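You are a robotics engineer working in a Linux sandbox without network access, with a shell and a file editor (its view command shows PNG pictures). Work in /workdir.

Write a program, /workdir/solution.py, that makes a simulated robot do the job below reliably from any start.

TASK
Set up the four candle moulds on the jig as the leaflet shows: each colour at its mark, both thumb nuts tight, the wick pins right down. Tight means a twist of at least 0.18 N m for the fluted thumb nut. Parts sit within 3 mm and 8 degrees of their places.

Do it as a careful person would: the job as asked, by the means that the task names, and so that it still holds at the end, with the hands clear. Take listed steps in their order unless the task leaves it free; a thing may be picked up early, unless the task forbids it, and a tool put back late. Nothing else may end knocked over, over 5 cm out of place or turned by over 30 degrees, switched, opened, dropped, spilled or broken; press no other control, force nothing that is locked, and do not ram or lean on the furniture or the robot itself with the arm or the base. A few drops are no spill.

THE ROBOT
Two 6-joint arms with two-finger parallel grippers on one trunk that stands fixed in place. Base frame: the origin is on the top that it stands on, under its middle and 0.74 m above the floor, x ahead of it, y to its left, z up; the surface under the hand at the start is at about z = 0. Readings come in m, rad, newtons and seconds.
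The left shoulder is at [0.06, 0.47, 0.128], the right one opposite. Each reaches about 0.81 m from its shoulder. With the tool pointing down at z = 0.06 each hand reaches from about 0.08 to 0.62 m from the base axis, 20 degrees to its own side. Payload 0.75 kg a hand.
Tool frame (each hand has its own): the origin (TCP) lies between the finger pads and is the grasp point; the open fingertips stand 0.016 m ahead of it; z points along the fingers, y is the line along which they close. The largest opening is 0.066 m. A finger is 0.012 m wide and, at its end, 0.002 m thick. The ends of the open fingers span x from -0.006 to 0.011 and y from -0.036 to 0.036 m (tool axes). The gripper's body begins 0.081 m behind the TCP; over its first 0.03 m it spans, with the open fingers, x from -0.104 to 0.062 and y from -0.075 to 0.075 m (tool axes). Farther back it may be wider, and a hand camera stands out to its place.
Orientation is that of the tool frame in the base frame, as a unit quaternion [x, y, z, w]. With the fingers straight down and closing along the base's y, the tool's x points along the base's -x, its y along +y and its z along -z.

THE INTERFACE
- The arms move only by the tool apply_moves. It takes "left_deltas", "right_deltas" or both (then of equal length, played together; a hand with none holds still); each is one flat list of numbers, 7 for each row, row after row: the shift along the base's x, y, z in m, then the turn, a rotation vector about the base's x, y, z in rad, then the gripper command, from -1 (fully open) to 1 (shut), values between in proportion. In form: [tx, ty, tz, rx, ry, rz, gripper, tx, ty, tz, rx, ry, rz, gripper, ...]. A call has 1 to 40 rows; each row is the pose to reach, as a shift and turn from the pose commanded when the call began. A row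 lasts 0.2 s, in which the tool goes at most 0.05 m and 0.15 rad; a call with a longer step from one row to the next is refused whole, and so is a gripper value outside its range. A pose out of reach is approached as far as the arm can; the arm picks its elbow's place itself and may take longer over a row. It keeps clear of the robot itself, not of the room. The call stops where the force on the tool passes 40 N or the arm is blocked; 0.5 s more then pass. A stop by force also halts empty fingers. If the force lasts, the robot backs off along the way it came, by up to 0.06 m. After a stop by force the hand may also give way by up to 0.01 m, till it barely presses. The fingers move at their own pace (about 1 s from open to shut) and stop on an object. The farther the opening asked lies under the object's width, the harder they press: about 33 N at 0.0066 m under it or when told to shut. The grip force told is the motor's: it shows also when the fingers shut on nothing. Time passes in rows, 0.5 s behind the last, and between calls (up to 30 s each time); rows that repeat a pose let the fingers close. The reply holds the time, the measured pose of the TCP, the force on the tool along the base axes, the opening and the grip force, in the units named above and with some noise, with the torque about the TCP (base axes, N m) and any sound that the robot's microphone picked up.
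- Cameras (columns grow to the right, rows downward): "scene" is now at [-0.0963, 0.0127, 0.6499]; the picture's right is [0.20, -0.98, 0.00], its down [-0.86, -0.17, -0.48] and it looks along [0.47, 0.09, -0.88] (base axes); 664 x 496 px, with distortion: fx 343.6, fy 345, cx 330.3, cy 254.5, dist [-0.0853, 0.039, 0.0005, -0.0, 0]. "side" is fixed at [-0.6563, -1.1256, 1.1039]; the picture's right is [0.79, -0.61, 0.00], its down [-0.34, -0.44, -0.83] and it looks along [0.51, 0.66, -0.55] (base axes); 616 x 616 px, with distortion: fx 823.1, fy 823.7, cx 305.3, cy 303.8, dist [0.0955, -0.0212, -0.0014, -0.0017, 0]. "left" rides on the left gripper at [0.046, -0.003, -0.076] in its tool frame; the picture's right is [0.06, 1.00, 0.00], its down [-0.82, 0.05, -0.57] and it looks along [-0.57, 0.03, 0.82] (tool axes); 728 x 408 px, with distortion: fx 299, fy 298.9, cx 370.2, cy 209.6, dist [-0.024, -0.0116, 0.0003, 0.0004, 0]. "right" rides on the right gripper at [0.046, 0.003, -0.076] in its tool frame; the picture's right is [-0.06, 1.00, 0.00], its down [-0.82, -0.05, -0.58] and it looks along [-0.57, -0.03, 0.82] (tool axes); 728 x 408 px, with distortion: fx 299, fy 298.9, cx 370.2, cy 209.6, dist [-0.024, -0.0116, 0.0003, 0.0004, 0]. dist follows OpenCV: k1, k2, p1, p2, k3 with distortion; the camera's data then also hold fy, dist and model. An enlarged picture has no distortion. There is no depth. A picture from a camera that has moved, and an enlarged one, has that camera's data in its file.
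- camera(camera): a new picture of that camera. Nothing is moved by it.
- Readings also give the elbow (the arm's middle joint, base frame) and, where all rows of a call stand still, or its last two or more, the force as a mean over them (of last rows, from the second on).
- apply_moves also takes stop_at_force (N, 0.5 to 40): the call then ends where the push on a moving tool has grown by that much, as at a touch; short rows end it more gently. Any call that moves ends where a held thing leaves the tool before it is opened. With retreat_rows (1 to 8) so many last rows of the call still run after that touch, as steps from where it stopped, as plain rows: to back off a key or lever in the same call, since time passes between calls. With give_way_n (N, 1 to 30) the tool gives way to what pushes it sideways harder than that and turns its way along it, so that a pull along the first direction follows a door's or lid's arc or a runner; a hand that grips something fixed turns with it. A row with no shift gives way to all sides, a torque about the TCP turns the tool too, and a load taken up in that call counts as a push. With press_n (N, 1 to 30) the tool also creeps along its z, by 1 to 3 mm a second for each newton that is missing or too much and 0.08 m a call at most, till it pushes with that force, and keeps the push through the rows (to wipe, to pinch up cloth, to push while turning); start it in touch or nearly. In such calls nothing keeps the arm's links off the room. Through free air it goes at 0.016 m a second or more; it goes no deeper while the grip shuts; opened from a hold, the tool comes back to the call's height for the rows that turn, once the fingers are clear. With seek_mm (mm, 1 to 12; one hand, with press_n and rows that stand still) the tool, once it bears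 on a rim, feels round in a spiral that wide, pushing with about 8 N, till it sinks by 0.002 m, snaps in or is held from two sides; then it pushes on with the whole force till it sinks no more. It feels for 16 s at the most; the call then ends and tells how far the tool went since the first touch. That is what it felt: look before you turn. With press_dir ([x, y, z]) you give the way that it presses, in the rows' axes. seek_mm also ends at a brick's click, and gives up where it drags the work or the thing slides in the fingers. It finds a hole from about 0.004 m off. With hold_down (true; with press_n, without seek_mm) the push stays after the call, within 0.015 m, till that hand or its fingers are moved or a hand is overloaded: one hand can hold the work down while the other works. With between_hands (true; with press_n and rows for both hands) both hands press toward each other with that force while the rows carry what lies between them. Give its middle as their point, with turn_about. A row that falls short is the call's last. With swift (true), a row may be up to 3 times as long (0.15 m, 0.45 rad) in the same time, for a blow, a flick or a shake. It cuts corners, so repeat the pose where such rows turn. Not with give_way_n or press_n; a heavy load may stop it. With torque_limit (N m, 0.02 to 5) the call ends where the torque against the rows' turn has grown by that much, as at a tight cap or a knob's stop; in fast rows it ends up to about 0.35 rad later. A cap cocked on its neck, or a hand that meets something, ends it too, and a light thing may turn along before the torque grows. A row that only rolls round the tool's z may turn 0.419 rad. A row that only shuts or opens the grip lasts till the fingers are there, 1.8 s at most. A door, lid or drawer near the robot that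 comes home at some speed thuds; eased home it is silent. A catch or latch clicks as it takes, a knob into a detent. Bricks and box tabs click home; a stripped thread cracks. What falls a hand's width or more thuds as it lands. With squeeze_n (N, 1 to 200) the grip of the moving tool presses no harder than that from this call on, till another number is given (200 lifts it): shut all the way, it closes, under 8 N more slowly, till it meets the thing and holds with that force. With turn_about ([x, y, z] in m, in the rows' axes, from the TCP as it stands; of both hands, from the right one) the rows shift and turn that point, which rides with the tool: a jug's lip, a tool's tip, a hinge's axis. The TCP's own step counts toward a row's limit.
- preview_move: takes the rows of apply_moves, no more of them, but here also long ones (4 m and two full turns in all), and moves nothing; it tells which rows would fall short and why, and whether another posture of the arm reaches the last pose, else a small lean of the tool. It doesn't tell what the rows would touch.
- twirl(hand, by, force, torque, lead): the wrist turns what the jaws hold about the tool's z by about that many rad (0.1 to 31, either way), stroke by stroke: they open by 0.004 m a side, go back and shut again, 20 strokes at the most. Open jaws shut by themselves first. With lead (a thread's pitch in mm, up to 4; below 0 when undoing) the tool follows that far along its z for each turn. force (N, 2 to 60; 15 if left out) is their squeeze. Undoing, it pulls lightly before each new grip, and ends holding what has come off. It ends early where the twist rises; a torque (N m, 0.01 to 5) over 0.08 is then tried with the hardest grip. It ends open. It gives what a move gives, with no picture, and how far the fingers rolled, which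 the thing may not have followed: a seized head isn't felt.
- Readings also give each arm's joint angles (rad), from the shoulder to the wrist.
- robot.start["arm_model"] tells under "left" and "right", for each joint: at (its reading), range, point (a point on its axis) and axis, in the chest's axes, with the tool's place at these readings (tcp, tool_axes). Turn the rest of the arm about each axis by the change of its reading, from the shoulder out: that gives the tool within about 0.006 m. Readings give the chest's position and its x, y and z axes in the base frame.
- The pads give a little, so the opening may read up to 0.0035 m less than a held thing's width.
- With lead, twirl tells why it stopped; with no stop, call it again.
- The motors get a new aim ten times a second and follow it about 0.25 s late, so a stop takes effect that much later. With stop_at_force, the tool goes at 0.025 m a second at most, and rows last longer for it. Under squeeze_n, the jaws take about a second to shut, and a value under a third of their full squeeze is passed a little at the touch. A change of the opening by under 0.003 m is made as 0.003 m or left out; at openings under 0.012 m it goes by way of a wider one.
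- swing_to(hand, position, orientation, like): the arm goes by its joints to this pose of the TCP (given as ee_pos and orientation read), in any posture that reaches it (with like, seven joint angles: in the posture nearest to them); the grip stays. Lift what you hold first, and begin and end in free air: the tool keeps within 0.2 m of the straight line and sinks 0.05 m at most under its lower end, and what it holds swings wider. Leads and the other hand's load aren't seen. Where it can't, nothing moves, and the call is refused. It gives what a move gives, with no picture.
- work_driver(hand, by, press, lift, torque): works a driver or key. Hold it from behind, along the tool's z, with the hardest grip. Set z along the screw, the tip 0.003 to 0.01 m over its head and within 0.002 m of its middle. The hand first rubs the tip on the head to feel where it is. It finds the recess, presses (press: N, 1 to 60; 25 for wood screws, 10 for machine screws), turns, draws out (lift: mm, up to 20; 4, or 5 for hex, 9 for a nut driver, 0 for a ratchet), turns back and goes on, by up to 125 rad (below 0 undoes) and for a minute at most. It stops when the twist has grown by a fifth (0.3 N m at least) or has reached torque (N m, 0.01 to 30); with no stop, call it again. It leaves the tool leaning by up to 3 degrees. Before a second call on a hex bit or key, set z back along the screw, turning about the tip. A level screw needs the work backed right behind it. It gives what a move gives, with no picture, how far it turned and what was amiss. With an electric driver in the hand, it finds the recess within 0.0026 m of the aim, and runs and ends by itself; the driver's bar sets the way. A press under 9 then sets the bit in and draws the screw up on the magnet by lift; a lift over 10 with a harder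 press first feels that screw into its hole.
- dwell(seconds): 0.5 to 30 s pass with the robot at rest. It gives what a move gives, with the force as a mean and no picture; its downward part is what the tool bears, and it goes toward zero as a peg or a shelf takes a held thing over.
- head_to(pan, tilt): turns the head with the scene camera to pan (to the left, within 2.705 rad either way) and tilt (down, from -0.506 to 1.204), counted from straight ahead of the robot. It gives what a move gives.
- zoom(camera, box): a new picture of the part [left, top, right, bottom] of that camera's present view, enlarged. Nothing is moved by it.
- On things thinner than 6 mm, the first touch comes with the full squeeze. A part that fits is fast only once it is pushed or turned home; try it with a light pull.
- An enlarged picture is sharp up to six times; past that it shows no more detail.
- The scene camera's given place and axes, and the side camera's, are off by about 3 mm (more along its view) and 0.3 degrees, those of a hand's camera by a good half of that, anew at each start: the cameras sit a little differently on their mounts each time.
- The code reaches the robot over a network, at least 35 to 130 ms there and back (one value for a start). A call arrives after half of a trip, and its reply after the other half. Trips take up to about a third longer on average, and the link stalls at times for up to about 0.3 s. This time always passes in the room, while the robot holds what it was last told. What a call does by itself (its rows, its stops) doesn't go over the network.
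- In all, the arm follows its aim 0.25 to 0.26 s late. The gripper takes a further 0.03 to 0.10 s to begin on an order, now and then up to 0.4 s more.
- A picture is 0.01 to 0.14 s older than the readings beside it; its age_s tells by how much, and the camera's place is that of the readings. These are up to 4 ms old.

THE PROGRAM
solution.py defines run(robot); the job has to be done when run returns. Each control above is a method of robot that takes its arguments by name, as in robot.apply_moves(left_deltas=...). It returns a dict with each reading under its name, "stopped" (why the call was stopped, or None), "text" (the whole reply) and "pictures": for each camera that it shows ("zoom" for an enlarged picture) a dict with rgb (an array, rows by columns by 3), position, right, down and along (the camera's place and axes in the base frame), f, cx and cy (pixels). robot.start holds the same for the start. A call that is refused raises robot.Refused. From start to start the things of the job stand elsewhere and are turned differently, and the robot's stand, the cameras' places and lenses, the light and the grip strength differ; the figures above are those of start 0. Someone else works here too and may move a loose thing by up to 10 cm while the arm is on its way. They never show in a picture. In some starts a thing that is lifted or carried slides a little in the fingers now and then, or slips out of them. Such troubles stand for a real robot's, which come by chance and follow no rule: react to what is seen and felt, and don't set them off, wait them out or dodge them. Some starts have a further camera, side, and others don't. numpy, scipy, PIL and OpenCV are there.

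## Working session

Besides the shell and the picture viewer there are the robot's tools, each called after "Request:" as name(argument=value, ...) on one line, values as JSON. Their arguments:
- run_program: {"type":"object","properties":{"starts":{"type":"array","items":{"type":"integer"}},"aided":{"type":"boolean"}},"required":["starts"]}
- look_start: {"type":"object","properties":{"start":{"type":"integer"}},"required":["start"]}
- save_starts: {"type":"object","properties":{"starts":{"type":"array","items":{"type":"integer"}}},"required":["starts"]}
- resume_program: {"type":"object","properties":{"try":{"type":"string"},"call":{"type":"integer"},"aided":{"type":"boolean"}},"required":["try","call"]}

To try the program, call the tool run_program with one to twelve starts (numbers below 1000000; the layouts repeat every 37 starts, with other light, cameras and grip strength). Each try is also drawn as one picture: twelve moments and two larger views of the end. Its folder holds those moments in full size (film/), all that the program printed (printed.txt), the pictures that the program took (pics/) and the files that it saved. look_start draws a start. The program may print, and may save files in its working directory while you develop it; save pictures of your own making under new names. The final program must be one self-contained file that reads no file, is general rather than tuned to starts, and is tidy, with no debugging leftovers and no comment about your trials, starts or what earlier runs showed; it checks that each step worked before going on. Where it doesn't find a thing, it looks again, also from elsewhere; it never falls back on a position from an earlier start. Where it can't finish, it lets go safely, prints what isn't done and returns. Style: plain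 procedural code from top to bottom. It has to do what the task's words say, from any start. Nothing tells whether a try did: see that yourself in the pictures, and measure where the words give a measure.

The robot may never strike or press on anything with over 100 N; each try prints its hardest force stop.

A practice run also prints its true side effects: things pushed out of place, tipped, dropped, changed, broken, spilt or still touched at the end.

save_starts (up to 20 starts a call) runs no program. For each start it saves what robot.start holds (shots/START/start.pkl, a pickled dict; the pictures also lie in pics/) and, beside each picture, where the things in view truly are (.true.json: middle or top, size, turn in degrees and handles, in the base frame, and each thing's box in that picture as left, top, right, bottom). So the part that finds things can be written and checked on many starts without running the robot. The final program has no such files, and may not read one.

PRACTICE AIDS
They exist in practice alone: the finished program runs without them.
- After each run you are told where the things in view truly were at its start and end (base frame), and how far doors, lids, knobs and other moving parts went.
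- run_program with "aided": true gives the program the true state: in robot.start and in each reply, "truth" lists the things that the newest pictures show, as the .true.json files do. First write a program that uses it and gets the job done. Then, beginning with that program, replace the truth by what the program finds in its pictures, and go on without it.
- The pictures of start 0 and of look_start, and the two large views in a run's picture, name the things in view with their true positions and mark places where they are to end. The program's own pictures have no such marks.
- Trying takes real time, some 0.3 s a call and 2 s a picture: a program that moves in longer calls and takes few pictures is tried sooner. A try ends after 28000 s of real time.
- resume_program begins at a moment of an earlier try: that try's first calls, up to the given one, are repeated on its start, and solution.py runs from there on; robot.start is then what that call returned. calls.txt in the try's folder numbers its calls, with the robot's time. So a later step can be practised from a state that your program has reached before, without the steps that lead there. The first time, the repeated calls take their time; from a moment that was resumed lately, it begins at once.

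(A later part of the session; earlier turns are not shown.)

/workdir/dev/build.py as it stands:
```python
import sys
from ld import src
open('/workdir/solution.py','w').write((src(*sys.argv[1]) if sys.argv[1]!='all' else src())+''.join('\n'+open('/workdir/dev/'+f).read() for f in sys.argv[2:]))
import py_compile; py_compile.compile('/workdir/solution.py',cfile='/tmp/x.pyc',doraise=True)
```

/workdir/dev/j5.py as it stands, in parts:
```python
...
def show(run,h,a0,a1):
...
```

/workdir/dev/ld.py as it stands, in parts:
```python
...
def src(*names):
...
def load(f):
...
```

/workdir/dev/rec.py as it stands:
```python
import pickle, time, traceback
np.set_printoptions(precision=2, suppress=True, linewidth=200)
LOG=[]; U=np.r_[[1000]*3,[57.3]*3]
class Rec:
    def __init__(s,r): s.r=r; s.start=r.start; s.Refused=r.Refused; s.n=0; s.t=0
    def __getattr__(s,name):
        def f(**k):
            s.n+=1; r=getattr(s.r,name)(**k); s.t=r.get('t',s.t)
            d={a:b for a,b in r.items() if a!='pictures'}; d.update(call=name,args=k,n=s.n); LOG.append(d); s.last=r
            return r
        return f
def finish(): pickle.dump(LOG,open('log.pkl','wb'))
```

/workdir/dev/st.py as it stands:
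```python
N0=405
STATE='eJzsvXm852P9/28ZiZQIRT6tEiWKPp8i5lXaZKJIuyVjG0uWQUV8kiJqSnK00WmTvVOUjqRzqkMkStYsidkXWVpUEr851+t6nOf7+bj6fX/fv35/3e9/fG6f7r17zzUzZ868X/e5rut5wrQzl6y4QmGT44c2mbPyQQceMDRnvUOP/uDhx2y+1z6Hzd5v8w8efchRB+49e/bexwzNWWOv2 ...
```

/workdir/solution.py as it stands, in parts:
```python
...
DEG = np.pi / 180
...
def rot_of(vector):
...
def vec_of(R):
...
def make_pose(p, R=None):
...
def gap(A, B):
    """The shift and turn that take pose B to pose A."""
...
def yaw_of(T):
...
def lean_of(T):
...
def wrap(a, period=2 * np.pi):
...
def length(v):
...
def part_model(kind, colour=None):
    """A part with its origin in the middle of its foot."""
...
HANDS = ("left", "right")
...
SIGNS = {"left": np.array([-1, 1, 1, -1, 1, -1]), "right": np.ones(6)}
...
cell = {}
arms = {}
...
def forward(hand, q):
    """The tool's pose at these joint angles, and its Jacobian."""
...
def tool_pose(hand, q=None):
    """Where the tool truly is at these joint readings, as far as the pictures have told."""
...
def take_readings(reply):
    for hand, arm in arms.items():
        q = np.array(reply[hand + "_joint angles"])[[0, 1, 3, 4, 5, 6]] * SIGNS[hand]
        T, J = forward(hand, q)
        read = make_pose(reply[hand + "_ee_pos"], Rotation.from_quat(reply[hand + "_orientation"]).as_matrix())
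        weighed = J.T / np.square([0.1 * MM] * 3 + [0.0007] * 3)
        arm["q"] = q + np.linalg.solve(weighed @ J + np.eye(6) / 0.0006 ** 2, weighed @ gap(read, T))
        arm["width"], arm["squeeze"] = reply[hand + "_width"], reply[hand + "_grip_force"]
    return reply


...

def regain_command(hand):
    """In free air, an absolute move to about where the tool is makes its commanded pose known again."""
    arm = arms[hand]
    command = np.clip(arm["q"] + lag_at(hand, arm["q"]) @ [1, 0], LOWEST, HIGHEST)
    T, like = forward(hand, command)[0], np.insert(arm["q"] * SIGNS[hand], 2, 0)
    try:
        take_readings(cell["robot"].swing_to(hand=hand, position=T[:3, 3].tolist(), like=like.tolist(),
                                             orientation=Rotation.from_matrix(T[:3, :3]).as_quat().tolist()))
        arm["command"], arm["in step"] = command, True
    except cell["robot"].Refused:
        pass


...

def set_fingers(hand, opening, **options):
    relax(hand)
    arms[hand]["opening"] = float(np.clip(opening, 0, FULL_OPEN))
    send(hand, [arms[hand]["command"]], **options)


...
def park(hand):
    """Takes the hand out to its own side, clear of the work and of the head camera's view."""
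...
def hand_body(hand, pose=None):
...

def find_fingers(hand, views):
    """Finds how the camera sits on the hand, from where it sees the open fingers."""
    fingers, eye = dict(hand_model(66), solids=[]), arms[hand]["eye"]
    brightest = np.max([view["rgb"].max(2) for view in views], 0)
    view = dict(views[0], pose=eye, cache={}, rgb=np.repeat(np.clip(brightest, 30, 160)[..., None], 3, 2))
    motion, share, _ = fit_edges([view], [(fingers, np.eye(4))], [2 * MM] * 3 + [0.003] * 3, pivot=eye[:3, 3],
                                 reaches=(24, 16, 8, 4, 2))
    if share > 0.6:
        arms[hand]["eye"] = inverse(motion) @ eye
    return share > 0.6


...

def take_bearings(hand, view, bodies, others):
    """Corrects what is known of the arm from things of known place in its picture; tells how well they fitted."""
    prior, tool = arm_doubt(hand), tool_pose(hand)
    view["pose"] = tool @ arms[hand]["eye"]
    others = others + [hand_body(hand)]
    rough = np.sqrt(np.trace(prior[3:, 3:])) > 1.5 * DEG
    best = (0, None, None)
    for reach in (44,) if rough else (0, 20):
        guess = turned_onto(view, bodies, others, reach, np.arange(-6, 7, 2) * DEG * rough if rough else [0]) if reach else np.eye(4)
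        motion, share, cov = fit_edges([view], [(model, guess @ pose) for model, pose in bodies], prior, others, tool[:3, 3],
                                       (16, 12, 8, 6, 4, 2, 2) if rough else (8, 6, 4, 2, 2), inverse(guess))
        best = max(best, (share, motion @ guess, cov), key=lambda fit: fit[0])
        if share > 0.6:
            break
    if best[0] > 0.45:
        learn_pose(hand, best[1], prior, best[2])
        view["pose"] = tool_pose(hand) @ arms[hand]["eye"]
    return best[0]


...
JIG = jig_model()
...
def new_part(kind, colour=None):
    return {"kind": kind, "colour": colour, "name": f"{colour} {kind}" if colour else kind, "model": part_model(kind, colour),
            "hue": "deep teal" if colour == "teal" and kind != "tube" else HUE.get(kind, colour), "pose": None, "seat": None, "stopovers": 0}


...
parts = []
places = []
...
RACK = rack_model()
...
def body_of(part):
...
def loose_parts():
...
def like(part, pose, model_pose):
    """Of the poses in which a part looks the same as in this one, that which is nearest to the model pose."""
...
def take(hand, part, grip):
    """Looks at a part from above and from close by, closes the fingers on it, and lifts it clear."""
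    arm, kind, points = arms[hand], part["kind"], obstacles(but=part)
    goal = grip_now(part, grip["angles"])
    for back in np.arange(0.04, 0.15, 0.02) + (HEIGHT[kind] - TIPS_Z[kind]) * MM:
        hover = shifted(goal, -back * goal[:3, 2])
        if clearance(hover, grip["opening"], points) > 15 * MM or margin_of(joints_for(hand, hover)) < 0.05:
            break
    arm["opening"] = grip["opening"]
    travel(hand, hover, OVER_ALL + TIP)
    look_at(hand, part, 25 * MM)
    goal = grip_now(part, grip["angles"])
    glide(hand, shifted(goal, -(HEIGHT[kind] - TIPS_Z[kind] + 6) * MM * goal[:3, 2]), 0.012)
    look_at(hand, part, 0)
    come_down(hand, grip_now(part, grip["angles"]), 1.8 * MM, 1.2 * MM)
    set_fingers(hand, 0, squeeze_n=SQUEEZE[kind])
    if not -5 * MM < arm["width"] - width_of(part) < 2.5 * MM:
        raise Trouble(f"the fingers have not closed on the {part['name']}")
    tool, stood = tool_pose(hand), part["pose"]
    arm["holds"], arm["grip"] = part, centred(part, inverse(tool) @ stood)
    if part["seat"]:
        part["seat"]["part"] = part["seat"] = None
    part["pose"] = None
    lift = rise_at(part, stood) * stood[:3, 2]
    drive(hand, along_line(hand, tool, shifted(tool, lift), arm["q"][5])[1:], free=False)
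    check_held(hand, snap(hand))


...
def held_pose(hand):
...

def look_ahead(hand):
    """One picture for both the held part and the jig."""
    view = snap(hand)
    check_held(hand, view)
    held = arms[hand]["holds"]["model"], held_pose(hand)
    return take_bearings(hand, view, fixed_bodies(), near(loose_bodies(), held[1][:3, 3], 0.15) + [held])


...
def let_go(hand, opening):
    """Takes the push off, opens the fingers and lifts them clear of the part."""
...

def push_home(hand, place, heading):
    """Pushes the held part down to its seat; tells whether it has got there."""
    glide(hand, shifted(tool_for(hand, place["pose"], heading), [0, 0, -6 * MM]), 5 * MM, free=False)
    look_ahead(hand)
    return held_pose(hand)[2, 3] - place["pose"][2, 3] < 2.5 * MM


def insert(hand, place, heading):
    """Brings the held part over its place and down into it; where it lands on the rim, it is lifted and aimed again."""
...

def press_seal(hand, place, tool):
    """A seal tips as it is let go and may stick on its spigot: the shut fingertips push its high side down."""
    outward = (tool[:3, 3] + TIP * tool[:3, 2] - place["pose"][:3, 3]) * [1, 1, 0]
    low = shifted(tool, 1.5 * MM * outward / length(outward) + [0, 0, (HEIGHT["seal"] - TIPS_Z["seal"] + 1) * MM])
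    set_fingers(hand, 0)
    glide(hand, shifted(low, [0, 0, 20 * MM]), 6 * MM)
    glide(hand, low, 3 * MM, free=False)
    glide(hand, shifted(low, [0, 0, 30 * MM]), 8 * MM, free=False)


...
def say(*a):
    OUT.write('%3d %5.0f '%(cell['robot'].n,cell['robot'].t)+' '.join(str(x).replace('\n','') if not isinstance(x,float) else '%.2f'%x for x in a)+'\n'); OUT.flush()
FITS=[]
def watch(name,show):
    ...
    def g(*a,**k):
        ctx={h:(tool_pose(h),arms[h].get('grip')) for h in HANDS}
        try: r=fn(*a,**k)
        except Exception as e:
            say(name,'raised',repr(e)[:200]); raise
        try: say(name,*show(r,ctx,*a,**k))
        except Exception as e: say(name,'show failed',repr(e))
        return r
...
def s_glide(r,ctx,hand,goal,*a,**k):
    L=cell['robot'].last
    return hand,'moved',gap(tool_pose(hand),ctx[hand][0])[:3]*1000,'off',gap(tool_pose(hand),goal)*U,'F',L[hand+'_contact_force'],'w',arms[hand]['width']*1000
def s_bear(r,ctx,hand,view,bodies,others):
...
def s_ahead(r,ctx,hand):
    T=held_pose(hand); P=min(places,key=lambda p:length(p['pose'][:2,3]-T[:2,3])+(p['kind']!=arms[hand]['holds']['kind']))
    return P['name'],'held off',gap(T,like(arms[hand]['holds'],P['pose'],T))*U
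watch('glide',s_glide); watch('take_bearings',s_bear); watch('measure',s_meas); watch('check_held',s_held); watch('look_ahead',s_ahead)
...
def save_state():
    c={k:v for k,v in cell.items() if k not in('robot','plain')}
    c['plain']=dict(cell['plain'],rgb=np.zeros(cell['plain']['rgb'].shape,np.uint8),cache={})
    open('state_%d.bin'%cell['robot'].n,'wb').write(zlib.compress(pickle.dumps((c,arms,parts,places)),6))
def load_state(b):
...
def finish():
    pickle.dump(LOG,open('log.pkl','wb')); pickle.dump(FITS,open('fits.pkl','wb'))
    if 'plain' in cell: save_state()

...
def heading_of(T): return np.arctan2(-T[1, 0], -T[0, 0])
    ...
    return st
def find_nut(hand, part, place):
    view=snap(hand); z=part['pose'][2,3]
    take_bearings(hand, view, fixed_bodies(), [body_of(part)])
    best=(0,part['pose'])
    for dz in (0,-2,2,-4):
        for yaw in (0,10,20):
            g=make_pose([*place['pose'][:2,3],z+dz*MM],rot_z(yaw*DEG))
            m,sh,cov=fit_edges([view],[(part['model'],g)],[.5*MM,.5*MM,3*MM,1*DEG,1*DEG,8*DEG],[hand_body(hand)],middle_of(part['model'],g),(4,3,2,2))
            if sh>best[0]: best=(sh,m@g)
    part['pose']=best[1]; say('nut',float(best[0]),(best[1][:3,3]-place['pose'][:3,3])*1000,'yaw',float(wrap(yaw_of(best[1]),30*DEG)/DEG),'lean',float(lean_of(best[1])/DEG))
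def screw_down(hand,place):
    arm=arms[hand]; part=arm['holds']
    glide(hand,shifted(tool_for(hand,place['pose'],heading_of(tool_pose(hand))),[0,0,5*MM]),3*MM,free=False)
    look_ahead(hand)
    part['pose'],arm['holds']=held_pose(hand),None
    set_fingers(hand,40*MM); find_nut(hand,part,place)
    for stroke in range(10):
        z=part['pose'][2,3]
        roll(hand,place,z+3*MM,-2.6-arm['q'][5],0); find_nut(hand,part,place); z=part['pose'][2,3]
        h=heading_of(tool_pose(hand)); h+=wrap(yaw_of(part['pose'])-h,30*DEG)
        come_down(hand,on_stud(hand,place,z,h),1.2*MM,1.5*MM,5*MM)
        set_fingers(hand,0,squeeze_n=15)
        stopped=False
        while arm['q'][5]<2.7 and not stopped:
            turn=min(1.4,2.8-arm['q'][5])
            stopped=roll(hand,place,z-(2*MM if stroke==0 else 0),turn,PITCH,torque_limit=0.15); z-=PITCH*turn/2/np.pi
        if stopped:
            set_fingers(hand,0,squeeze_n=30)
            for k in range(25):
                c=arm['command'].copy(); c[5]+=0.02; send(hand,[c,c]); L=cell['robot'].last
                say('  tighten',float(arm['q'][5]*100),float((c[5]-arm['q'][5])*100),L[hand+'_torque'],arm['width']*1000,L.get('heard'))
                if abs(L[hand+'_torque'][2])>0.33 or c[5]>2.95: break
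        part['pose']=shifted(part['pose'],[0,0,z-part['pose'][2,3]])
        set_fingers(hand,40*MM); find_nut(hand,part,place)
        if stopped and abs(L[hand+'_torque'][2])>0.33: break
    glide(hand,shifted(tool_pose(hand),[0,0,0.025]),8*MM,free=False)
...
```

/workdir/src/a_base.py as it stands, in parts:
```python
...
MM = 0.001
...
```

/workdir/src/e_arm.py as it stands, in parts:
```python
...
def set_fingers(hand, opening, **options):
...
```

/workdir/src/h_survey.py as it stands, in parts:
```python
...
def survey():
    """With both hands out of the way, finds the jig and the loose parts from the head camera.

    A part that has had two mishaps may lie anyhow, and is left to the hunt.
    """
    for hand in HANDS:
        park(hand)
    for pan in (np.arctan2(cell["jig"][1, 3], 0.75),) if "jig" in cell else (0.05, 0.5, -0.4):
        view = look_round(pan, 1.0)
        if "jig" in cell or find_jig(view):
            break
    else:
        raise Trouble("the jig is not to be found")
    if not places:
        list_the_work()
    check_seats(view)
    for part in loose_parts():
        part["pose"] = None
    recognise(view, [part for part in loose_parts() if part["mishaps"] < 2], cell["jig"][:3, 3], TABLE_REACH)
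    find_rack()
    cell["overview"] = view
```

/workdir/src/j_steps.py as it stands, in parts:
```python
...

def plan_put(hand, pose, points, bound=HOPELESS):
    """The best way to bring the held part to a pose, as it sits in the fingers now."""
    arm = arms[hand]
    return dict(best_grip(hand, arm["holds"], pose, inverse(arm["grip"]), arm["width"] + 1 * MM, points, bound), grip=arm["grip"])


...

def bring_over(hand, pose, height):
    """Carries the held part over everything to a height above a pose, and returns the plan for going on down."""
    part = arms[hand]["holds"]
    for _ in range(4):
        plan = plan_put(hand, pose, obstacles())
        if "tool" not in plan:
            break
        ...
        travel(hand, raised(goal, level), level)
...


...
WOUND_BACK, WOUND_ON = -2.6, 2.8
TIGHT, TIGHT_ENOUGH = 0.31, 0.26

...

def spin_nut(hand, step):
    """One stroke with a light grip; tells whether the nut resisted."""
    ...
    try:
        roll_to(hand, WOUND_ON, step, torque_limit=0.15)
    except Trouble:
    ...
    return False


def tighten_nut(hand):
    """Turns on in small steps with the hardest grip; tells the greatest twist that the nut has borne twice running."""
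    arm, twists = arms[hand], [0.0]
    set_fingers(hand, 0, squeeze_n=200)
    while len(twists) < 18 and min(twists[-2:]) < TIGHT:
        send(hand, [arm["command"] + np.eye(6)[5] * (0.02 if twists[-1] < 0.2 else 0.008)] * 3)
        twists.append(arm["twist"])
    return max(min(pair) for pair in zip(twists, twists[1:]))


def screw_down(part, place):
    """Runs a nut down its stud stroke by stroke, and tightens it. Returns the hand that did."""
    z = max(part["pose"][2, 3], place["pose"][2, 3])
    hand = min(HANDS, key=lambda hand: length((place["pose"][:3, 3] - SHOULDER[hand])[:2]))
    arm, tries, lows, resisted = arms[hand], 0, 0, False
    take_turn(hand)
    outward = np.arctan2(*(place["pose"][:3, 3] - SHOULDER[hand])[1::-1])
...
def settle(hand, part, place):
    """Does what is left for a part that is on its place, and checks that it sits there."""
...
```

```bash
cd /workdir/dev; ls /tmp/sv*.pkl | tr '\n' ' '; (python3 p1.py 1 2 3 4 5 6 > /tmp/a.txt 2>&1 & python3 p1.py 7 8 9 13 15 17 > /tmp/b.txt 2>&1; wait); echo; cat /tmp/a.txt /tmp/b.txt
```

```text
/tmp/sv1.pkl /tmp/sv10.pkl /tmp/sv13.pkl /tmp/sv15.pkl /tmp/sv17.pkl /tmp/sv2.pkl /tmp/sv3.pkl /tmp/sv4.pkl /tmp/sv5.pkl /tmp/sv7.pkl /tmp/sv8.pkl /tmp/sv9.pkl 
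1 [285.77  -4.24]: | te:R-16(2) ye:L-8(1) TB:L0(5) pu:R0(0) TB:R0(5) pi:L0(0) 15s | pi:L0(0) te:L0(0) ye:R0(0) TB:L0(5) pu:R0(0) 0s | te:L0(1) ye:R0(1) pu:R-8(1) pi:R-32(7) 1s | le:L-16(4) ri:R-16(3) 0s | ri:R0(0) le:R24(4) 1s | te:R-24(18) pi:L-8(6) te:R-24(6) ye:R-8(3) pu:R0(2) 27s
2 [291.35 -99.37]: | pi:R-8(2) te:R0(0) pu:R0(0) ye:L-24(6) 1s | pi:L-24(4) te:L-16(2) TB:L0(5) pu:R0(0) TB:L-8(5) ye:R0(0) 1s | pi:L-8(1) te:R-8(1) ye:R0(1) pu:R0(1) 1s | le:R-16(2) TB:R0/10(8) ri:R0(0) 1s | le:R-8(1) ri:R0(0) 0s | pi:R-24(7) te:R-8(3) ye:R0(3) pu:R0(2) 3s
3 [243.8 -49.7]: | pi:L-16(2) te:R0(0) ye:L-16(2) TB:L0(5) pu:R0(0) 2s | pi:L0(0) te:L0(0) ye:L-16(3) TB:L0(5) pu:R0(0) 0s | pi:L-16(3) te:L-8(1) ye:R0(1) pu:R0(1) 1s | le:R-8(2) ri:R-16(3) 0s | le:R-8(2) ri:R0(0) 0s | pi:R-24(8) te:R-8(4) ye:R0(3) pu:R0(2) 13s
4 [289.97 101.2 ]: | te:L-16(3) ye:L-8(1) pu:L-8(2) TB:R0(5) pi:L0(0) 9s | pi:L0(0) te:L0(0) ye:L0(0) pu:L-8(1) 0s | pi:L0(1) te:L0(1) ye:L-8(1) pu:R0(1) 0s | le:L-8(1) ri:R-24(6) 0s | ri:R-16(2) TB:R16(7) le:L0(0) 1s | pu:R-8(18) pi:L-24(9) te:R48(17) ye:R-24(9) pu:R-8(4) 30s
5 [282.54   0.45]: | te:R-16(2) ye:L-8(0) pu:R0(0) TB:R0(5) pi:L0(0) 9s | pi:L0(0) te:L0(0) ye:L-8(1) pu:L-32(7) 0s | pi:L0(1) te:L0(1) ye:R0(1) pu:R0(1) 1s | ri:R-16(3) le:R32(8) 1s | ri:R0(0) le:R-24(4) 1s | te:R-24(18) pi:L-8(6) te:R-24(7) ye:R-8(3) pu:R0(2) 25s
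Traceback (most recent call last):
  File "/workdir/dev/p1.py", line 5, in <module>
    prep(s); t0=time.time(); line='%d %s:'%(s,cell['jig'][:2,3]*1000)
    ~~~~^^^
  File "/workdir/dev/p2.py", line 5, in prep
    c,P,Q=pickle.load(open(f'/tmp/sv{s}.pkl','rb')); cell.clear(); cell.update(c); parts[:]=P; places[:]=Q; set_up_arms(pickle.load(open(f'../shots/{s}/start.pkl','rb')))
                      ~~~~^^^^^^^^^^^^^^^^^^^^^^^^
FileNotFoundError: [Errno 2] No such file or directory: '/tmp/sv6.pkl'
7 [290.45   1.98]: | te:R-16(2) ye:L-8(1) TB:L0(5) pu:R0(0) TB:R0(5) pi:L0(0) 13s | pi:L0(0) te:L0(0) ye:L-8(1) pu:L-32(7) 0s | pi:L-16(2) te:L0(1) ye:R-8(1) pu:R0(1) 1s | le:L16(4) ri:R-16(2) 0s | ri:R0(0) le:R-24(5) 1s | te:R-24(18) pi:L-8(6) te:R-24(7) ye:R-8(4) pu:R0(2) 28s
8 [239.83 -50.27]: | te:R0(0) ye:L-16(2) pu:R-24(4) pi:R-8(5) 5s | pi:R-24(3) te:L0(0) ye:L-16(2) TB:L0(5) pu:R0(0) 0s | pi:L0(1) te:L-8(1) ye:R0(1) pu:R0(1) 0s | le:R-8(1) TB:R0/10(8) ri:R0(0) 1s | le:R-8(1) ri:R0(0) 0s | pi:R-24(8) te:R-8(4) ye:R0(3) pu:R0(2) 13s
9 [ 287.39 -104.02]: | pi:R-8(2) te:R0(0) TB:L0(5) pu:R0(0) ye:L-24(6) 2s | pi:L-8(1) te:L-16(2) ye:R0(1) pu:R0(0) 0s | pi:L-8(1) te:L16(3) ye:R0(1) pu:R0(1) 1s | le:R-8(2) ri:R0(1) 0s | le:R-8(1) ri:R0(0) 0s | pi:R-24(6) te:R-8(3) ye:R0(3) pu:R0(2) 3s
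13 [237.79 150.61]: | te:L0(0) ye:L-8(0) pu:L0(1) TB:R0(5) pi:L0(0) 11s | pi:L0(0) ye:L0(0) pu:L0(0) te:L-58(18) 1s | pi:L0(1) te:L0(1) pu:R-8(1) ye:R-24(6) 0s | le:L0(0) TB:L0/-10(8) ri:L0(0) 1s | le:L-8(1) ri:R-16(5) 1s | pu:R-16(15) pi:L-8(6) pu:R-16(15) te:L-8(6) pu:R-16(15) ye:L-8(6) pu:R-16(5) 26s
15 [289.62  -7.37]: | te:R-16(2) ye:L-8(1) TB:L0(5) pu:R0(0) TB:R0(5) pi:L0(0) 13s | te:L0(0) ye:L-16(2) TB:L0(5) pu:R0(0) pi:R-32(6) 1s | pi:L0(1) te:R-8(2) ye:R0(1) pu:R-16(3) 0s | ri:R-16(3) le:R24(5) 0s | ri:R0(0) le:R24(4) 1s | te:R-24(18) pi:L-8(6) te:R-24(6) ye:R-8(3) pu:R0(2) 26s
17 [293.47   3.08]: | te:R-16(2) ye:L-8(1) TB:L0(5) pu:R0(0) TB:R0(5) pi:L0(0) 12s | pi:L8(1) te:L-8(1) ye:L-16(2) TB:L0(5) pu:R0(0) 1s | pi:L0(1) te:R-16(3) ye:R0(1) pu:R-8(1) 0s | le:L-24(6) ri:R32(9) 1s | ri:R0(0) le:R24(5) 1s | te:R-24(18) pi:L-8(6) te:R-24(7) ye:R8(4) pu:R0(2) 27s
```

```bash
cd /workdir/dev; cat > dbg.py <<'EOF'
import base64, zlib
OUT=open('out.txt','w')
def say(*a):
    OUT.write('%3d %5.0f '%(cell['robot'].n,cell['robot'].t)+' '.join(str(x).replace('\n','') if not isinstance(x,float) else '%.2f'%x for x in a)+'\n'); OUT.flush()
FITS=[]; SH=[]
_fit_edges=fit_edges
def fit_edges(*a,**k):
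    r=_fit_edges(*a,**k); SH.append(float(r[1])); return r
def watch(name,show):
    fn=globals()[name]
    def g(*a,**k):
        ctx={h:(tool_pose(h),arms[h].get('grip')) for h in HANDS}; ctx['i']=len(SH)
        try: r=fn(*a,**k)
        except Exception as e:
            say(name,'raised',repr(e)[:200]); raise
        try: say(name,*show(r,ctx,*a,**k))
        except Exception as e: say(name,'show failed',repr(e))
        return r
    globals()[name]=g
def shares(ctx): return '%.2f/%d'%(max(SH[ctx['i']:]+[0]),len(SH)-ctx['i'])
def keep(tag,hand,view,bodies,others):
    FITS.append(dict(tag=tag,n=cell['robot'].n,hand=hand,pose=view['pose'].copy(),bodies=[(name_of(m),p) for m,p in bodies],others=[(name_of(m),p) for m,p in others],width=arms[hand]['width']))
def name_of(m):
    if m is JIG: return ('jig',None)
    if m is RACK: return ('rack',None)
    for p in parts:
        if p['model'] is m: return (p['kind'],p['colour'])
    return ('hand',None)
def s_glide(r,ctx,hand,goal,*a,**k):
    L=cell['robot'].last
    return hand,'moved',gap(tool_pose(hand),ctx[hand][0])[:3]*1000,'off',gap(tool_pose(hand),goal)*U,'F',L[hand+'_contact_force'],'w',arms[hand]['width']*1000
def s_bear(r,ctx,hand,view,bodies,others):
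    keep('bear',hand,view,bodies,others+[hand_body(hand)]); return hand,float(r),gap(tool_pose(hand),ctx[hand][0])*U
def s_meas(r,ctx,hand,view,part,guess,doubt,least):
    keep('meas',hand,view,[body_of(part)],[hand_body(hand)]); return hand,part['name'],shares(ctx),'arm',gap(tool_pose(hand),ctx[hand][0])*U,'part',part['pose'][:3,3]*1000,float(yaw_of(part['pose'])/DEG),float(lean_of(part['pose'])/DEG)
def s_held(r,ctx,hand,view):
    a=arms[hand]; keep('held',hand,dict(view,pose=a['eye']),[(a['holds']['model'],a['grip'])],[hand_body(hand,np.eye(4))])
    return hand,shares(ctx),'change',gap(a['grip'],ctx[hand][1])*U,'foot',a['grip'][:3,3]*1000,'axis',a['grip'][:3,2]*57.3
def s_ahead(r,ctx,hand):
    T=held_pose(hand); P=min(places,key=lambda p:length(p['pose'][:2,3]-T[:2,3])+(p['kind']!=arms[hand]['holds']['kind']))
    return P['name'],'held off',gap(T,like(arms[hand]['holds'],P['pose'],T))*U
def s_nut(r,ctx,hand,part,place):
    return shares(ctx),(part['pose'][:3,3]-place['pose'][:3,3])*1000,'yaw',float(wrap(yaw_of(part['pose']),30*DEG)/DEG),'lean',float(lean_of(part['pose'])/DEG)
def s_send(hand):
    a=arms[hand]; L=cell['robot'].last
    return hand,'q5',float(a['q'][5]),'lag',float((a['command'][5]-a['q'][5])*100),'twist',float(a['twist']),'F',L[hand+'_contact_force'],'w',a['width']*1000,'N',a['squeeze'],L.get('heard') or ''
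watch('glide',s_glide); watch('take_bearings',s_bear); watch('measure',s_meas); watch('check_held',s_held); watch('look_ahead',s_ahead); watch('find_nut',s_nut)
watch('travel',lambda r,ctx,hand,goal,h:(hand,goal[:3,3]*1000,'off',gap(tool_pose(hand),goal)*U,'q',arms[hand]['q']))
watch('set_fingers',lambda r,ctx,hand,o,**k:(hand,float(o*1000),'w',arms[hand]['width']*1000,'N',arms[hand]['squeeze'],'moved',gap(tool_pose(hand),ctx[hand][0])*U))
watch('find_fingers',lambda r,ctx,hand,v:(hand,r)); watch('regain_command',lambda r,ctx,hand:(hand,arms[hand]['in step'],gap(tool_pose(hand),ctx[hand][0])*U))
watch('spin_nut',lambda r,ctx,hand,step:(r,step,*s_send(hand),'moved',gap(tool_pose(hand),ctx[hand][0])[:3]*1000))
watch('tighten_nut',lambda r,ctx,hand:(float(r),'moved',gap(tool_pose(hand),ctx[hand][0])*U))
watch('plan_put',lambda r,ctx,hand,pose,points,bound=None:(float(r['cost']),) if bound is None else 1/0) if False else None
watch('bring_over',lambda r,ctx,hand,pose,h:(float(r['cost']),'tool',r['tool'][:3,3]*1000,'tilt',float(-np.arcsin(r['tool'][2,0])/DEG),'head',float(heading_of(r['tool'])/DEG),'q',arms[hand]['q']))
watch('sits',lambda r,ctx,*a:(r,)); watch('press_seal',lambda r,ctx,*a:(r,)); watch('enter',lambda r,ctx,*a:(r,)); watch('push_home',lambda r,ctx,*a:(r,))
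watch('survey',lambda r,ctx:('missing',[p['name'] for p in loose_parts() if p['pose'] is None],'head',gap(cell['overview']['pose'],cell['overview']['read'])*U))
_send=send
def send(hand,commands,*a,**k):
    try: _send(hand,commands,*a,**k)
    finally:
        L=cell['robot'].last
        if L.get('heard'): say('HEARD',L['heard'])
        if cell['robot'].t>LIMIT[0]: LIMIT[0]+=1e9; raise TimeoutError('dev limit')
    if len(commands)==3 and commands[0] is commands[1]: say('  step',*s_send(hand))
LIMIT=[2100]
def save_state():
    c={k:v for k,v in cell.items() if k not in('robot','plain','overview')}
    c['plain']=dict(cell['plain'],rgb=np.zeros((cell['plain']['rgb'].shape),np.uint8),cache={})
    open('state_%d.bin'%cell['robot'].n,'wb').write(zlib.compress(pickle.dumps((c,arms,parts,places)),6))
def load_state(b):
    c,a,p,q=pickle.loads(zlib.decompress(base64.b64decode(b))); cell.update(c); arms.update(a); parts[:]=p; places[:]=q
    for x in parts: x['model']=part_model(x['kind'],x['colour']); x.setdefault('mishaps',0)
_carry_out=carry_out
def carry_out(move):
    save_state(); T=move['take']['tool']
    say('=====',move['part']['name'],'->',move['to'].get('name','table'),move['hand'],float(move['cost']),'tilt',float(-np.arcsin(T[2,0])/DEG),'cant',float(np.arcsin(T[2,1])/DEG),'head',float(heading_of(T)/DEG),move['take']['opening']*1000,'at',move['part']['pose'][:3,3]*1000,'to',move['to']['pose'][:3,3]*1000)
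    _carry_out(move)
_free_hands=free_hands
def free_hands():
    say('TROUBLE',repr(sys.exc_info()[1])[:200]); save_state(); _free_hands()
_check_seats=check_seats
def check_seats(view):
    save_state(); v=view; cv2.imwrite('pano_%d.jpg'%cell['robot'].n,np.clip(v['rgb'][:,:,::-1],0,255).astype(np.uint8),[cv2.IMWRITE_JPEG_QUALITY,95])
    pickle.dump({k:x for k,x in v.items() if k not in('rgb','cache')},open('pano_%d.pkl'%cell['robot'].n,'wb'))
    _check_seats(view)
import sys, builtins
def print(*a):
    say('PRINT',*a); builtins.print(cell['robot'].n,*[str(x)[:110] for x in a])
def finish():
    pickle.dump(LOG,open('log.pkl','wb')); pickle.dump(FITS,open('fits.pkl','wb'))
    if 'plain' in cell: save_state()
_run=run
def run(robot):
    robot=cell['robot']=Rec(robot)
    try: body(robot)
    except Exception as e: OUT.write(traceback.format_exc()); OUT.flush(); print(repr(e)[:150])
    builtins.print('t',round(robot.t)); finish()
def body(robot): _run(robot)
EOF
sed -i '/^watch(.plan_put/d' dbg.py
cat > e9.py <<'EOF'
_roll_to=roll_to
def roll_to(hand,angle,step,**k):
    try: _roll_to(hand,angle,step,**k)
    except cell['robot'].Refused as e: say('REFUSED',str(e)[:300]); _roll_to(hand,angle,0.13,**k)
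    say('  rolled',*s_send(hand))
def body(robot):
    robot.n=N0; load_state(STATE); robot.last=robot.start
    for pl in places:
        if pl['kind']=='pin': pl['pose'][2,3]=0.022
    place=[p for p in places if p['name']=='left nut'][0]; part=arms['left']['holds']
    plan=dict(pose=place['pose'],tool=tool_pose('left'))
    push_home('left','nut',plan); let_go('left',0.041); settle('left',part,place)
EOF
cat st.py | cut -c1-30; python3 build.py all rec.py dbg.py st.py e9.py
cat > fake.py <<'EOF'
# dry run of solution.py with a kinematic robot and blind stubs, to catch slips of the pen
import sys,os,numpy as np
from ld import src
os.makedirs('/tmp/dry',exist_ok=True); os.chdir('/tmp/dry')
exec(src()+open('/workdir/dev/rec.py').read()+open('/workdir/dev/dbg.py').read())
S=int(sys.argv[1]); LIMIT[0]=1e9
class Fake:
    class Refused(Exception): pass
    start=pickle.load(open(f'/workdir/shots/{S}/start.pkl','rb'))
    def __init__(s): s.cmd={}; s.t=0; s.w={h:0.066 for h in HANDS}; s.q={}; s.rolled=0
    def reply(s,stopped=None,tz=0):
        r={'t':s.t,'stopped':stopped,'text':''}
        for h in HANDS:
            q=s.q.get(h,arms[h]['q']); T=forward(h,q)[0]
            r.update({h+'_joint angles':np.insert(q*SIGNS[h],2,0).tolist(),h+'_ee_pos':T[:3,3].tolist(),h+'_orientation':Rotation.from_matrix(T[:3,:3]).as_quat().tolist(),h+'_width':s.w[h],h+'_grip_force':0.,h+'_contact_force':[0,0,0],h+'_torque':[0,0,tz]})
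        return r
    def apply_moves(s,left_deltas=None,right_deltas=None,**k):
        h='left' if left_deltas else 'right'; rows=np.array(left_deltas or right_deltas).reshape(-1,7); assert len(rows)<=40
        st=np.diff(np.vstack([np.zeros(6),rows[:,:6]]),axis=0); assert length(st[:,:3]).max()<0.05
        R=[np.eye(3)]+[rot_of(r[3:6]) for r in rows]; assert max(length(vec_of(a@b.T)) for a,b in zip(R,R[1:]))<(0.419 if length(st[:,:3]).max()<1e-6 else 0.15)
        s.t+=0.2*len(rows)+.5; s.q[h]=WANT.pop(h,s.q.get(h,arms[h]['q'])); s.w[h]=max((1-rows[-1,6])*0.033,HOLD[0] if rows[-1,6]>0.99 else 0)
        if 'torque_limit' in k:
            s.rolled+=1
            if s.rolled%9==0: return s.reply('torque',0.2)
        return s.reply(None,0.5 if s.rolled%9==0 else 0)
    def swing_to(s,**k): return s.reply()
    def head_to(s,**k): return s.reply()
    def dwell(s,**k): return s.reply()
WANT={}; HOLD=[0.0286]
_drive=drive
def drive(hand,path,*a,**k): WANT[hand]=path[-1]; return _drive(hand,path,*a,**k)
_roll=roll_to
def roll_to(hand,angle,*a,**k): WANT[hand]=np.r_[arms[hand]['q'][:5],angle]; _roll(hand,angle,*a,**k)
_take=take
def take(hand,part,grip): HOLD[0]=grip['width']; return _take(hand,part,grip)
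def survey():
    for h in HANDS: park(h)
    if not places:
        c,P,Q=pickle.load(open(f'/tmp/sv{S}.pkl','rb')); cell.update(c); cell['plain']={'rgb':np.zeros(1)}; parts[:]=P; places[:]=Q
        for p in parts:
            p['stopovers']=p['mishaps']=0
            if p['kind']=='pin': p['pose']=make_pose([*p['pose'][:2,3],0.0045])
        for pl in places:
            if pl['kind']=='pin': pl['pose'][2,3]=0.022
def find_nut(hand,part,place): part['pose']=place['pose'].copy(); return 0.0012
snap=lambda h:None; look_at=lambda *a,**k:None; check_held=lambda *a,**k:.9; take_bearings=lambda *a,**k:.9; sits=lambda *a,**k:True; panorama=lambda:None; find_fingers=lambda *a:True
fit_edges=lambda *a,**k:(np.eye(4),.9,np.eye(6)*1e-6)
run(Fake()); OUT.close(); os.system('tail -n 5 out.txt | cut -c1-200')
EOF
(python3 fake.py 13 > /tmp/a.txt 2>&1 &  python3 fake.py 2; wait); cat /tmp/a.txt
```

```text
N0=405
STATE='eJzsvXm852P9/28ZiZQIRT6
460   784 look_ahead purple pin held off [ 0. -0. -6. -0.  0. -0.]
460   784 push_home True
462   786 set_fingers right 30.60 w 30.60 N 0.00 moved [ 0.  0.  0.  0.  0. -0.]
464   790 travel right [ 270. -470.  300.] off [0. 0. 0. 0. 0. 0.] q [ 0.   -0.46  1.78  0.    1.83  0.  ]
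464   790 PRINT All four moulds are set up.
464 All four moulds are set up.
t 790
524   909 look_ahead purple pin held off [-0. -0. -6.  0. -0. -0.]
524   909 push_home True
526   910 set_fingers right 30.60 w 30.60 N 0.00 moved [ 0.  0.  0.  0. -0. -0.]
529   917 travel right [ 270. -470.  300.] off [0. 0. 0. 0. 0. 0.] q [ 0.   -0.46  1.78  0.    1.83  0.  ]
529   917 PRINT All four moulds are set up.
529 All four moulds are set up.
t 917
```

Request:
resume_program(try="013_start10", call=405)

```text
start 10: the program ran to its end; ended at 743 s after 143 calls; force stops 0; side effects: none; picture: runs/015_start10/film.png
truly, at the start (base frame, m): round mould seal middle [0.11, -0.061, 0.004], turned 161.0 degrees; round mould tube middle [0.513, 0.143, 0.035], turned 95.0 degrees; round centring cap middle [0.153, 0.598, 0.012], turned 4.0 degrees; wick pin middle [0.426, -0.051, 0.058], turned -90.0 degrees; square mould seal middle [0.528, -0.243, 0.004], turned -164.0 degrees; square mould tube middle [0.529, 0.508, 0.035], turned -147.0 degrees; square centring cap middle [0.491, 0.375, 0.012], turned -168.0 degrees; wick pin middle [0.426, -0.091, 0.058], turned -90.0 degrees; hexagonal mould seal middle [0.306, 0.673, 0.004], turned 117.0 degrees; hexagonal mould tube middle [0.382, 0.525, 0.035], turned 41.0 degrees; hexagonal centring cap middle [0.238, -0.087, 0.012], turned 179.0 degrees; wick pin middle [0.426, -0.131, 0.058], turned -90.0 degrees; octagonal mould seal middle [0.325, 0.42, 0.004], turned -164.0 degrees; octagonal mould tube middle [0.405, 0.344, 0.035], turned 37.0 degrees; octagonal centring cap middle [0.151, 0.083, 0.012], turned 18.0 degrees; wick pin middle [0.426, -0.171, 0.058], turned -90.0 degrees
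truly, at the end (base frame, m): round mould seal middle [0.29, 0.328, 0.02], turned 131.0 degrees; round mould tube middle [0.29, 0.327, 0.059], turned -161.0 degrees; round centring cap middle [0.29, 0.327, 0.1], turned -94.0 degrees; wick pin middle [0.426, -0.051, 0.058], turned -90.0 degrees; square mould seal middle [0.29, 0.238, 0.02], turned 90.0 degrees; square mould tube middle [0.29, 0.238, 0.059], turned 90.0 degrees; square centring cap middle [0.291, 0.237, 0.099], turned 0.0 degrees; wick pin middle [0.426, -0.091, 0.058], turned -90.0 degrees; hexagonal mould seal middle [0.29, 0.162, 0.02], turned 31.0 degrees; hexagonal mould tube middle [0.29, 0.162, 0.059], turned -29.0 degrees; hexagonal centring cap middle [0.29, 0.162, 0.099], turned -149.0 degrees; wick pin middle [0.426, -0.131, 0.058], turned -90.0 degrees; octagonal mould seal middle [0.291, 0.072, 0.02], turned 0.0 degrees; octagonal mould tube middle [0.29, 0.072, 0.059], turned -45.0 degrees; octagonal centring cap middle [0.289, 0.071, 0.099], turned 45.0 degrees; wick pin middle [0.426, -0.171, 0.058], turned -90.0 degrees
t 743
```

```bash
cd /workdir/runs/015_start10; grep -v -e relax -e take_bear -e set_fing out.txt | sed 's/  */ /g; s/ left//' | cut -c1-140
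```

```text
406 558 glide moved [-0.56 0.43 -3.52] off [-0.76 0.43 3.34 -0.19 0.02 -0.16] F [4.7, -3.8, 8.6] w 28.60
407 558 check_held 0.84/1 change [ 0.37 -0.05 -0.13 0.23 0.39 0.19] foot [ 2.81 -0.09 19.42] axis [ -1.46 0.57 -57.28]
407 558 look_ahead nut held off [-0.87 0.86 8.35 0.17 0.25 -0.34]
407 558 push_home True
412 571 travel [290.44 286.95 164.35] off [-0.26 0.44 1.2 -0.09 -0.52 -0.13] q [-0.66 -0.18 1.98 -0.04 1.35 -2.61]
413 571 find_nut 0.87/4 [-0.48 0.14 8.18] yaw -0.15 lean 0.11
414 572 glide moved [ 0.32 0.3 -25.95] off [-0.13 0.12 0.34 -0.33 -0.14 0.03] F [0.4, -1.8, 5.7] w 40.60
420 580 rolled q5 2.80 lag 0.22 twist 0.04 F [1.4, -2.3, 6.9] w 28.60 N 13.70 
420 580 spin_nut False 0.40 q5 2.80 lag 0.22 twist 0.04 F [1.4, -2.3, 6.9] w 28.60 N 13.70 moved [-0.71 0.04 -2.06]
424 586 rolled q5 -2.58 lag -1.58 twist 0.03 F [2.2, 0.0, -0.2] w 40.60 N 0.00 
425 586 find_nut 0.92/4 [-0.51 0.08 6.88] yaw 10.79 lean 0.13
426 587 glide moved [-0.55 -0.53 -0.1 ] off [-0.63 0.21 -0.27 0.14 0.35 0.36] F [-7.8, 5.5, -3.5] w 40.60
431 595 rolled q5 2.79 lag 1.09 twist 0.01 F [1.2, -0.3, 6.6] w 28.60 N 14.00 
431 595 spin_nut False 0.40 q5 2.79 lag 1.09 twist 0.01 F [1.2, -0.3, 6.6] w 28.60 N 14.00 moved [ 0.13 0.06 -1.34]
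435 600 rolled q5 -2.59 lag -0.77 twist 0.02 F [-0.6, 0.3, -2.0] w 40.60 N 0.10 
436 600 find_nut 0.94/4 [-0.6 0.08 5.76] yaw 11.82 lean 0.07
437 602 glide moved [ 0.66 -0.73 0.23] off [ 0.24 -0.22 -0.11 -0.02 -0.07 0.2 ] F [6.7, -4.9, -0.7] w 40.60
442 609 rolled q5 2.79 lag 0.70 twist -0.02 F [1.7, 0.0, 2.9] w 28.60 N 13.70 
442 609 spin_nut False 0.40 q5 2.79 lag 0.70 twist -0.02 F [1.7, 0.0, 2.9] w 28.60 N 13.70 moved [ 0.2 0.47 -2.16]
446 614 rolled q5 -2.59 lag -1.46 twist -0.05 F [0.6, -1.3, 0.8] w 40.60 N 0.10 
447 614 find_nut 0.95/4 [-0.53 0.11 4.77] yaw 11.88 lean 0.10
448 616 glide moved [-0.91 -0.79 2.35] off [-0.13 -0.25 1.24 0.03 0.12 -0.12] F [-3.1, 3.5, -3.9] w 40.60
453 623 rolled q5 2.79 lag 1.19 twist 0.03 F [1.6, -1.0, 1.8] w 28.60 N 14.70 
453 623 spin_nut False 0.40 q5 2.79 lag 1.19 twist 0.03 F [1.6, -1.0, 1.8] w 28.60 N 14.70 moved [ 0.51 0.48 -2.07]
457 629 rolled q5 -2.59 lag -1.13 twist 0.03 F [1.8, -2.1, -0.1] w 40.60 N 0.10 
458 629 find_nut 0.90/4 [-0.53 -0.02 3.83] yaw 12.06 lean 0.15
459 630 glide moved [0.19 0.05 0.12] off [ 0.79 0.67 0.35 -0.01 -0.11 0.26] F [0.5, 0.6, -2.0] w 40.60
464 637 rolled q5 2.80 lag 0.39 twist 0.02 F [0.6, -2.3, 7.6] w 28.60 N 14.20 
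464 637 spin_nut False 0.40 q5 2.80 lag 0.39 twist 0.02 F [0.6, -2.3, 7.6] w 28.60 N 14.20 moved [-1.64 -0.24 -1.57]
468 643 rolled q5 -2.58 lag -1.69 twist -0.01 F [-1.9, 0.6, -2.3] w 40.60 N 0.10 
469 643 find_nut 0.90/4 [-0.6 0.04 2.58] yaw 12.38 lean 0.12
470 644 glide moved [-0.22 -0.64 -0.02] off [-0.45 0.12 0.07 0.13 -0.12 0.02] F [-7.4, 7.5, -2.8] w 40.60
475 651 rolled q5 2.79 lag 0.71 twist 0.01 F [-0.5, 0.4, 1.6] w 28.60 N 13.70 
475 651 spin_nut False 0.40 q5 2.79 lag 0.71 twist 0.01 F [-0.5, 0.4, 1.6] w 28.60 N 13.70 moved [ 0.24 0.1 -1.91]
479 657 rolled q5 -2.59 lag -0.79 twist 0.03 F [0.9, 0.3, 1.3] w 40.60 N 0.00 
480 657 find_nut 0.90/4 [-0.55 -0.01 1.63] yaw 11.79 lean 0.16
481 658 glide moved [-0.17 -0.52 0.14] off [ 0.07 -0.24 -0.59 -0.17 -0.11 -0.18] F [-1.8, -0.3, -4.5] w 40.60
486 672 rolled q5 2.79 lag 0.71 twist 0.00 F [-1.9, 1.3, 0.8] w 28.60 N 14.10 
486 672 spin_nut False 0.13 q5 2.79 lag 0.71 twist 0.00 F [-1.9, 1.3, 0.8] w 28.60 N 14.10 moved [-0.08 0.24 -2.42]
490 678 rolled q5 -2.59 lag -1.20 twist -0.01 F [1.3, 0.0, 0.0] w 40.60 N 0.00 
491 678 find_nut 0.86/4 [-0.58 -0.01 0.58] yaw 12.11 lean 0.12
492 679 glide moved [ 0.17 -0.36 0.96] off [ 0.29 0.07 -0.71 -0.16 0.05 -0.33] F [-8.1, 6.2, -4.2] w 40.60
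496 686 spin_nut True 0.13 q5 -1.10 lag 0.00 twist -0.03 F [0.1, -0.9, 0.7] w 25.30 N 11.70 moved [-9.97 -3.77 -3.04]
499 690 glide moved [11.74 3.29 32.84] off [ 1.83 -0.68 4.55 -0.6 -0.47 0. ] F [-1.0, -0.4, -8.0] w 40.80
500 690 regain_command True [ 0.39 -0.41 0.95 0.05 -0.07 -0.02]
501 692 rolled q5 -2.59 lag -1.09 twist 0.01 F [-1.3, 1.8, -3.9] w 40.80 N 0.00 
502 692 find_nut 0.84/4 [-0.51 0.12 0.54] yaw 4.21 lean 0.09
503 694 glide moved [ -1.17 0.41 -29.54] off [ 0.17 -0.79 1.03 0.04 -0.14 -0.22] F [0.8, -0.5, 6.2] w 40.80
506 697 step q5 -2.84 lag 1.32 twist 0.18 F [0.1, 0.0, -0.6] w 28.30 N 24.10 
507 698 step q5 -2.82 lag 1.46 twist 0.27 F [-0.6, -0.7, 0.0] w 28.30 N 24.40 
508 699 step q5 -2.82 lag 1.48 twist 0.18 F [0.8, -0.5, 0.0] w 28.30 N 23.50 
509 700 step q5 -2.80 lag 1.59 twist 0.26 F [-0.3, -0.1, 0.8] w 28.30 N 23.80 
510 702 step q5 -2.78 lag 1.18 twist 0.22 F [-1.3, -0.7, -0.6] w 28.30 N 23.50 
511 703 step q5 -2.78 lag 1.50 twist 0.21 F [-0.7, 0.4, -0.6] w 28.30 N 24.20 
512 704 step q5 -2.77 lag 1.22 twist 0.25 F [-0.5, 0.1, 0.8] w 28.30 N 23.80 
513 705 step q5 -2.77 lag 1.71 twist 0.18 F [-2.8, 2.2, -2.1] w 28.30 N 24.00 
514 706 step q5 -2.75 lag 1.88 twist 0.26 F [0.4, -0.1, -0.1] w 28.30 N 24.00 
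515 708 step q5 -2.74 lag 1.49 twist 0.25 F [-1.5, 0.6, -0.3] w 28.30 N 24.10 
516 709 step q5 -2.72 lag 1.18 twist 0.24 F [-0.5, -0.2, 1.0] w 28.30 N 24.10 
517 710 step q5 -2.72 lag 1.74 twist 0.20 F [-3.1, 2.3, -0.2] w 28.50 N 24.10 
518 711 step q5 -2.70 lag 1.58 twist 0.26 F [-0.9, -0.9, 0.1] w 28.50 N 23.90 
519 712 step q5 -2.69 lag 1.69 twist 0.29 F [-3.4, 2.1, 0.6] w 28.50 N 24.00 
520 714 step q5 -2.68 lag 1.50 twist 0.24 F [-0.9, -0.1, -0.2] w 28.50 N 23.90 
521 715 step q5 -2.67 lag 1.19 twist 0.20 F [-1.1, -0.4, 0.5] w 28.50 N 23.90 
522 716 step q5 -2.66 lag 1.78 twist 0.30 F [-0.7, -1.0, -0.3] w 28.50 N 24.20 
522 716 tighten_nut 0.26 moved [ -0.38 -0.04 -0.25 -0.02 0.17 -10.78]
525 719 rolled q5 -2.61 lag 0.89 twist 0.04 F [1.5, -0.7, 0.4] w 40.50 N 0.10 
526 719 find_nut 0.78/4 [-0.65 0.21 0.51] yaw -0.69 lean 0.09
527 720 glide moved [-0.04 0.54 -0.29] off [-0.2 -0.21 0.49 0.01 -0. -0.17] F [2.5, -3.0, 2.9] w 40.50
530 723 step q5 -2.76 lag 1.71 twist 0.14 F [4.1, -3.6, 1.6] w 28.30 N 24.30 
531 724 step q5 -2.74 lag 1.01 twist 0.22 F [0.9, -2.9, 0.6] w 28.30 N 24.00 
532 725 step q5 -2.73 lag 1.52 twist 0.13 F [0.6, -3.6, -0.2] w 28.30 N 23.90 
533 726 step q5 -2.72 lag 1.83 twist 0.26 F [-2.1, 0.9, -0.1] w 28.30 N 24.20 
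534 728 step q5 -2.71 lag 1.95 twist 0.19 F [1.3, -1.9, 0.0] w 28.30 N 24.70 
535 729 step q5 -2.69 lag 2.03 twist 0.21 F [-0.7, -1.0, -0.8] w 28.30 N 23.80 
536 730 step q5 -2.68 lag 1.81 twist 0.22 F [0.3, -0.2, 0.4] w 28.30 N 24.10 
537 731 step q5 -2.68 lag 2.10 twist 0.26 F [-2.3, 2.7, -0.3] w 28.30 N 23.80 
538 732 step q5 -2.67 lag 2.51 twist 0.26 F [-2.8, 2.3, -0.3] w 28.30 N 23.90 
539 734 step q5 -2.66 lag 2.06 twist 0.20 F [1.6, -3.1, -1.0] w 28.30 N 23.90 
540 735 step q5 -2.66 lag 2.41 twist 0.24 F [-1.2, 0.9, -0.3] w 28.30 N 23.90 
541 736 step q5 -2.65 lag 2.56 twist 0.27 F [-0.5, 0.4, 0.1] w 28.30 N 24.20 
542 737 step q5 -2.64 lag 2.72 twist 0.26 F [-1.0, 0.7, 0.5] w 28.30 N 23.80 
543 738 step q5 -2.63 lag 2.75 twist 0.32 F [-1.4, -0.4, -0.7] w 28.30 N 24.60 
544 739 step q5 -2.62 lag 2.45 twist 0.32 F [-1.5, 0.8, 0.9] w 28.30 N 23.50 
544 739 tighten_nut 0.32 moved [-0.12 -0.43 0.04 -0.12 -0.01 -8.17]
547 743 glide moved [ 0.11 0.2 24.57] off [-0.17 -0.48 0.15 0.2 0.12 0.01] F [0.4, 0.6, -6.4] w 41.40
548 743 measure nut 0.75/1 arm [ 0.06 -0.04 0.02 0. 0.01 0. ] part [289.78 287.39 111.24] -0.59 0.51
548 743 sits True
```

```bash
cd /workdir; python3 - <<'EOF'
def sub(f,a,b,n=1):
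    s=open(f).read(); assert s.count(a)>=1,(f,a); open(f,'w').write(s.replace(a,b) if n==0 else s.replace(a,b,n))
J='src/j_steps.py'
sub(J,'TIGHT, TIGHT_ENOUGH = 0.31, 0.26','TIGHT, TIGHT_ENOUGH = 0.30, 0.26')
sub(J,'torque_limit=0.15','torque_limit=0.1')
s=open(J).read(); i=s.index('def tighten_nut'); j=s.index('def screw_down')
s=s[:i]+'''def tighten_nut(hand):
    """Turns on in small steps with the hardest grip, until the nut is tight or the fingers slip.

    Tells the greatest twist, as the mean of three steps, that the nut has borne.
    """
    arm, twists, borne = arms[hand], [0.0, 0.0], 0.0
    set_fingers(hand, 0, squeeze_n=200)
    width = arm["width"]
    while len(twists) < 28 and borne < TIGHT and arm["width"] > width - 1.2 * MM:
        send(hand, [arm["command"] + np.eye(6)[5] * (0.025 if twists[-1] < 0.18 else 0.014)] * 3)
        twists.append(arm["twist"])
        borne = max(borne, np.mean(twists[-3:]))
    return borne


'''+s[j:]
open(J,'w').write(s)
EOF
cd dev; python3 build.py all rec.py dbg.py; python3 fake.py 3 | tail -2
```

```text
483 All four moulds are set up.
t 829
```

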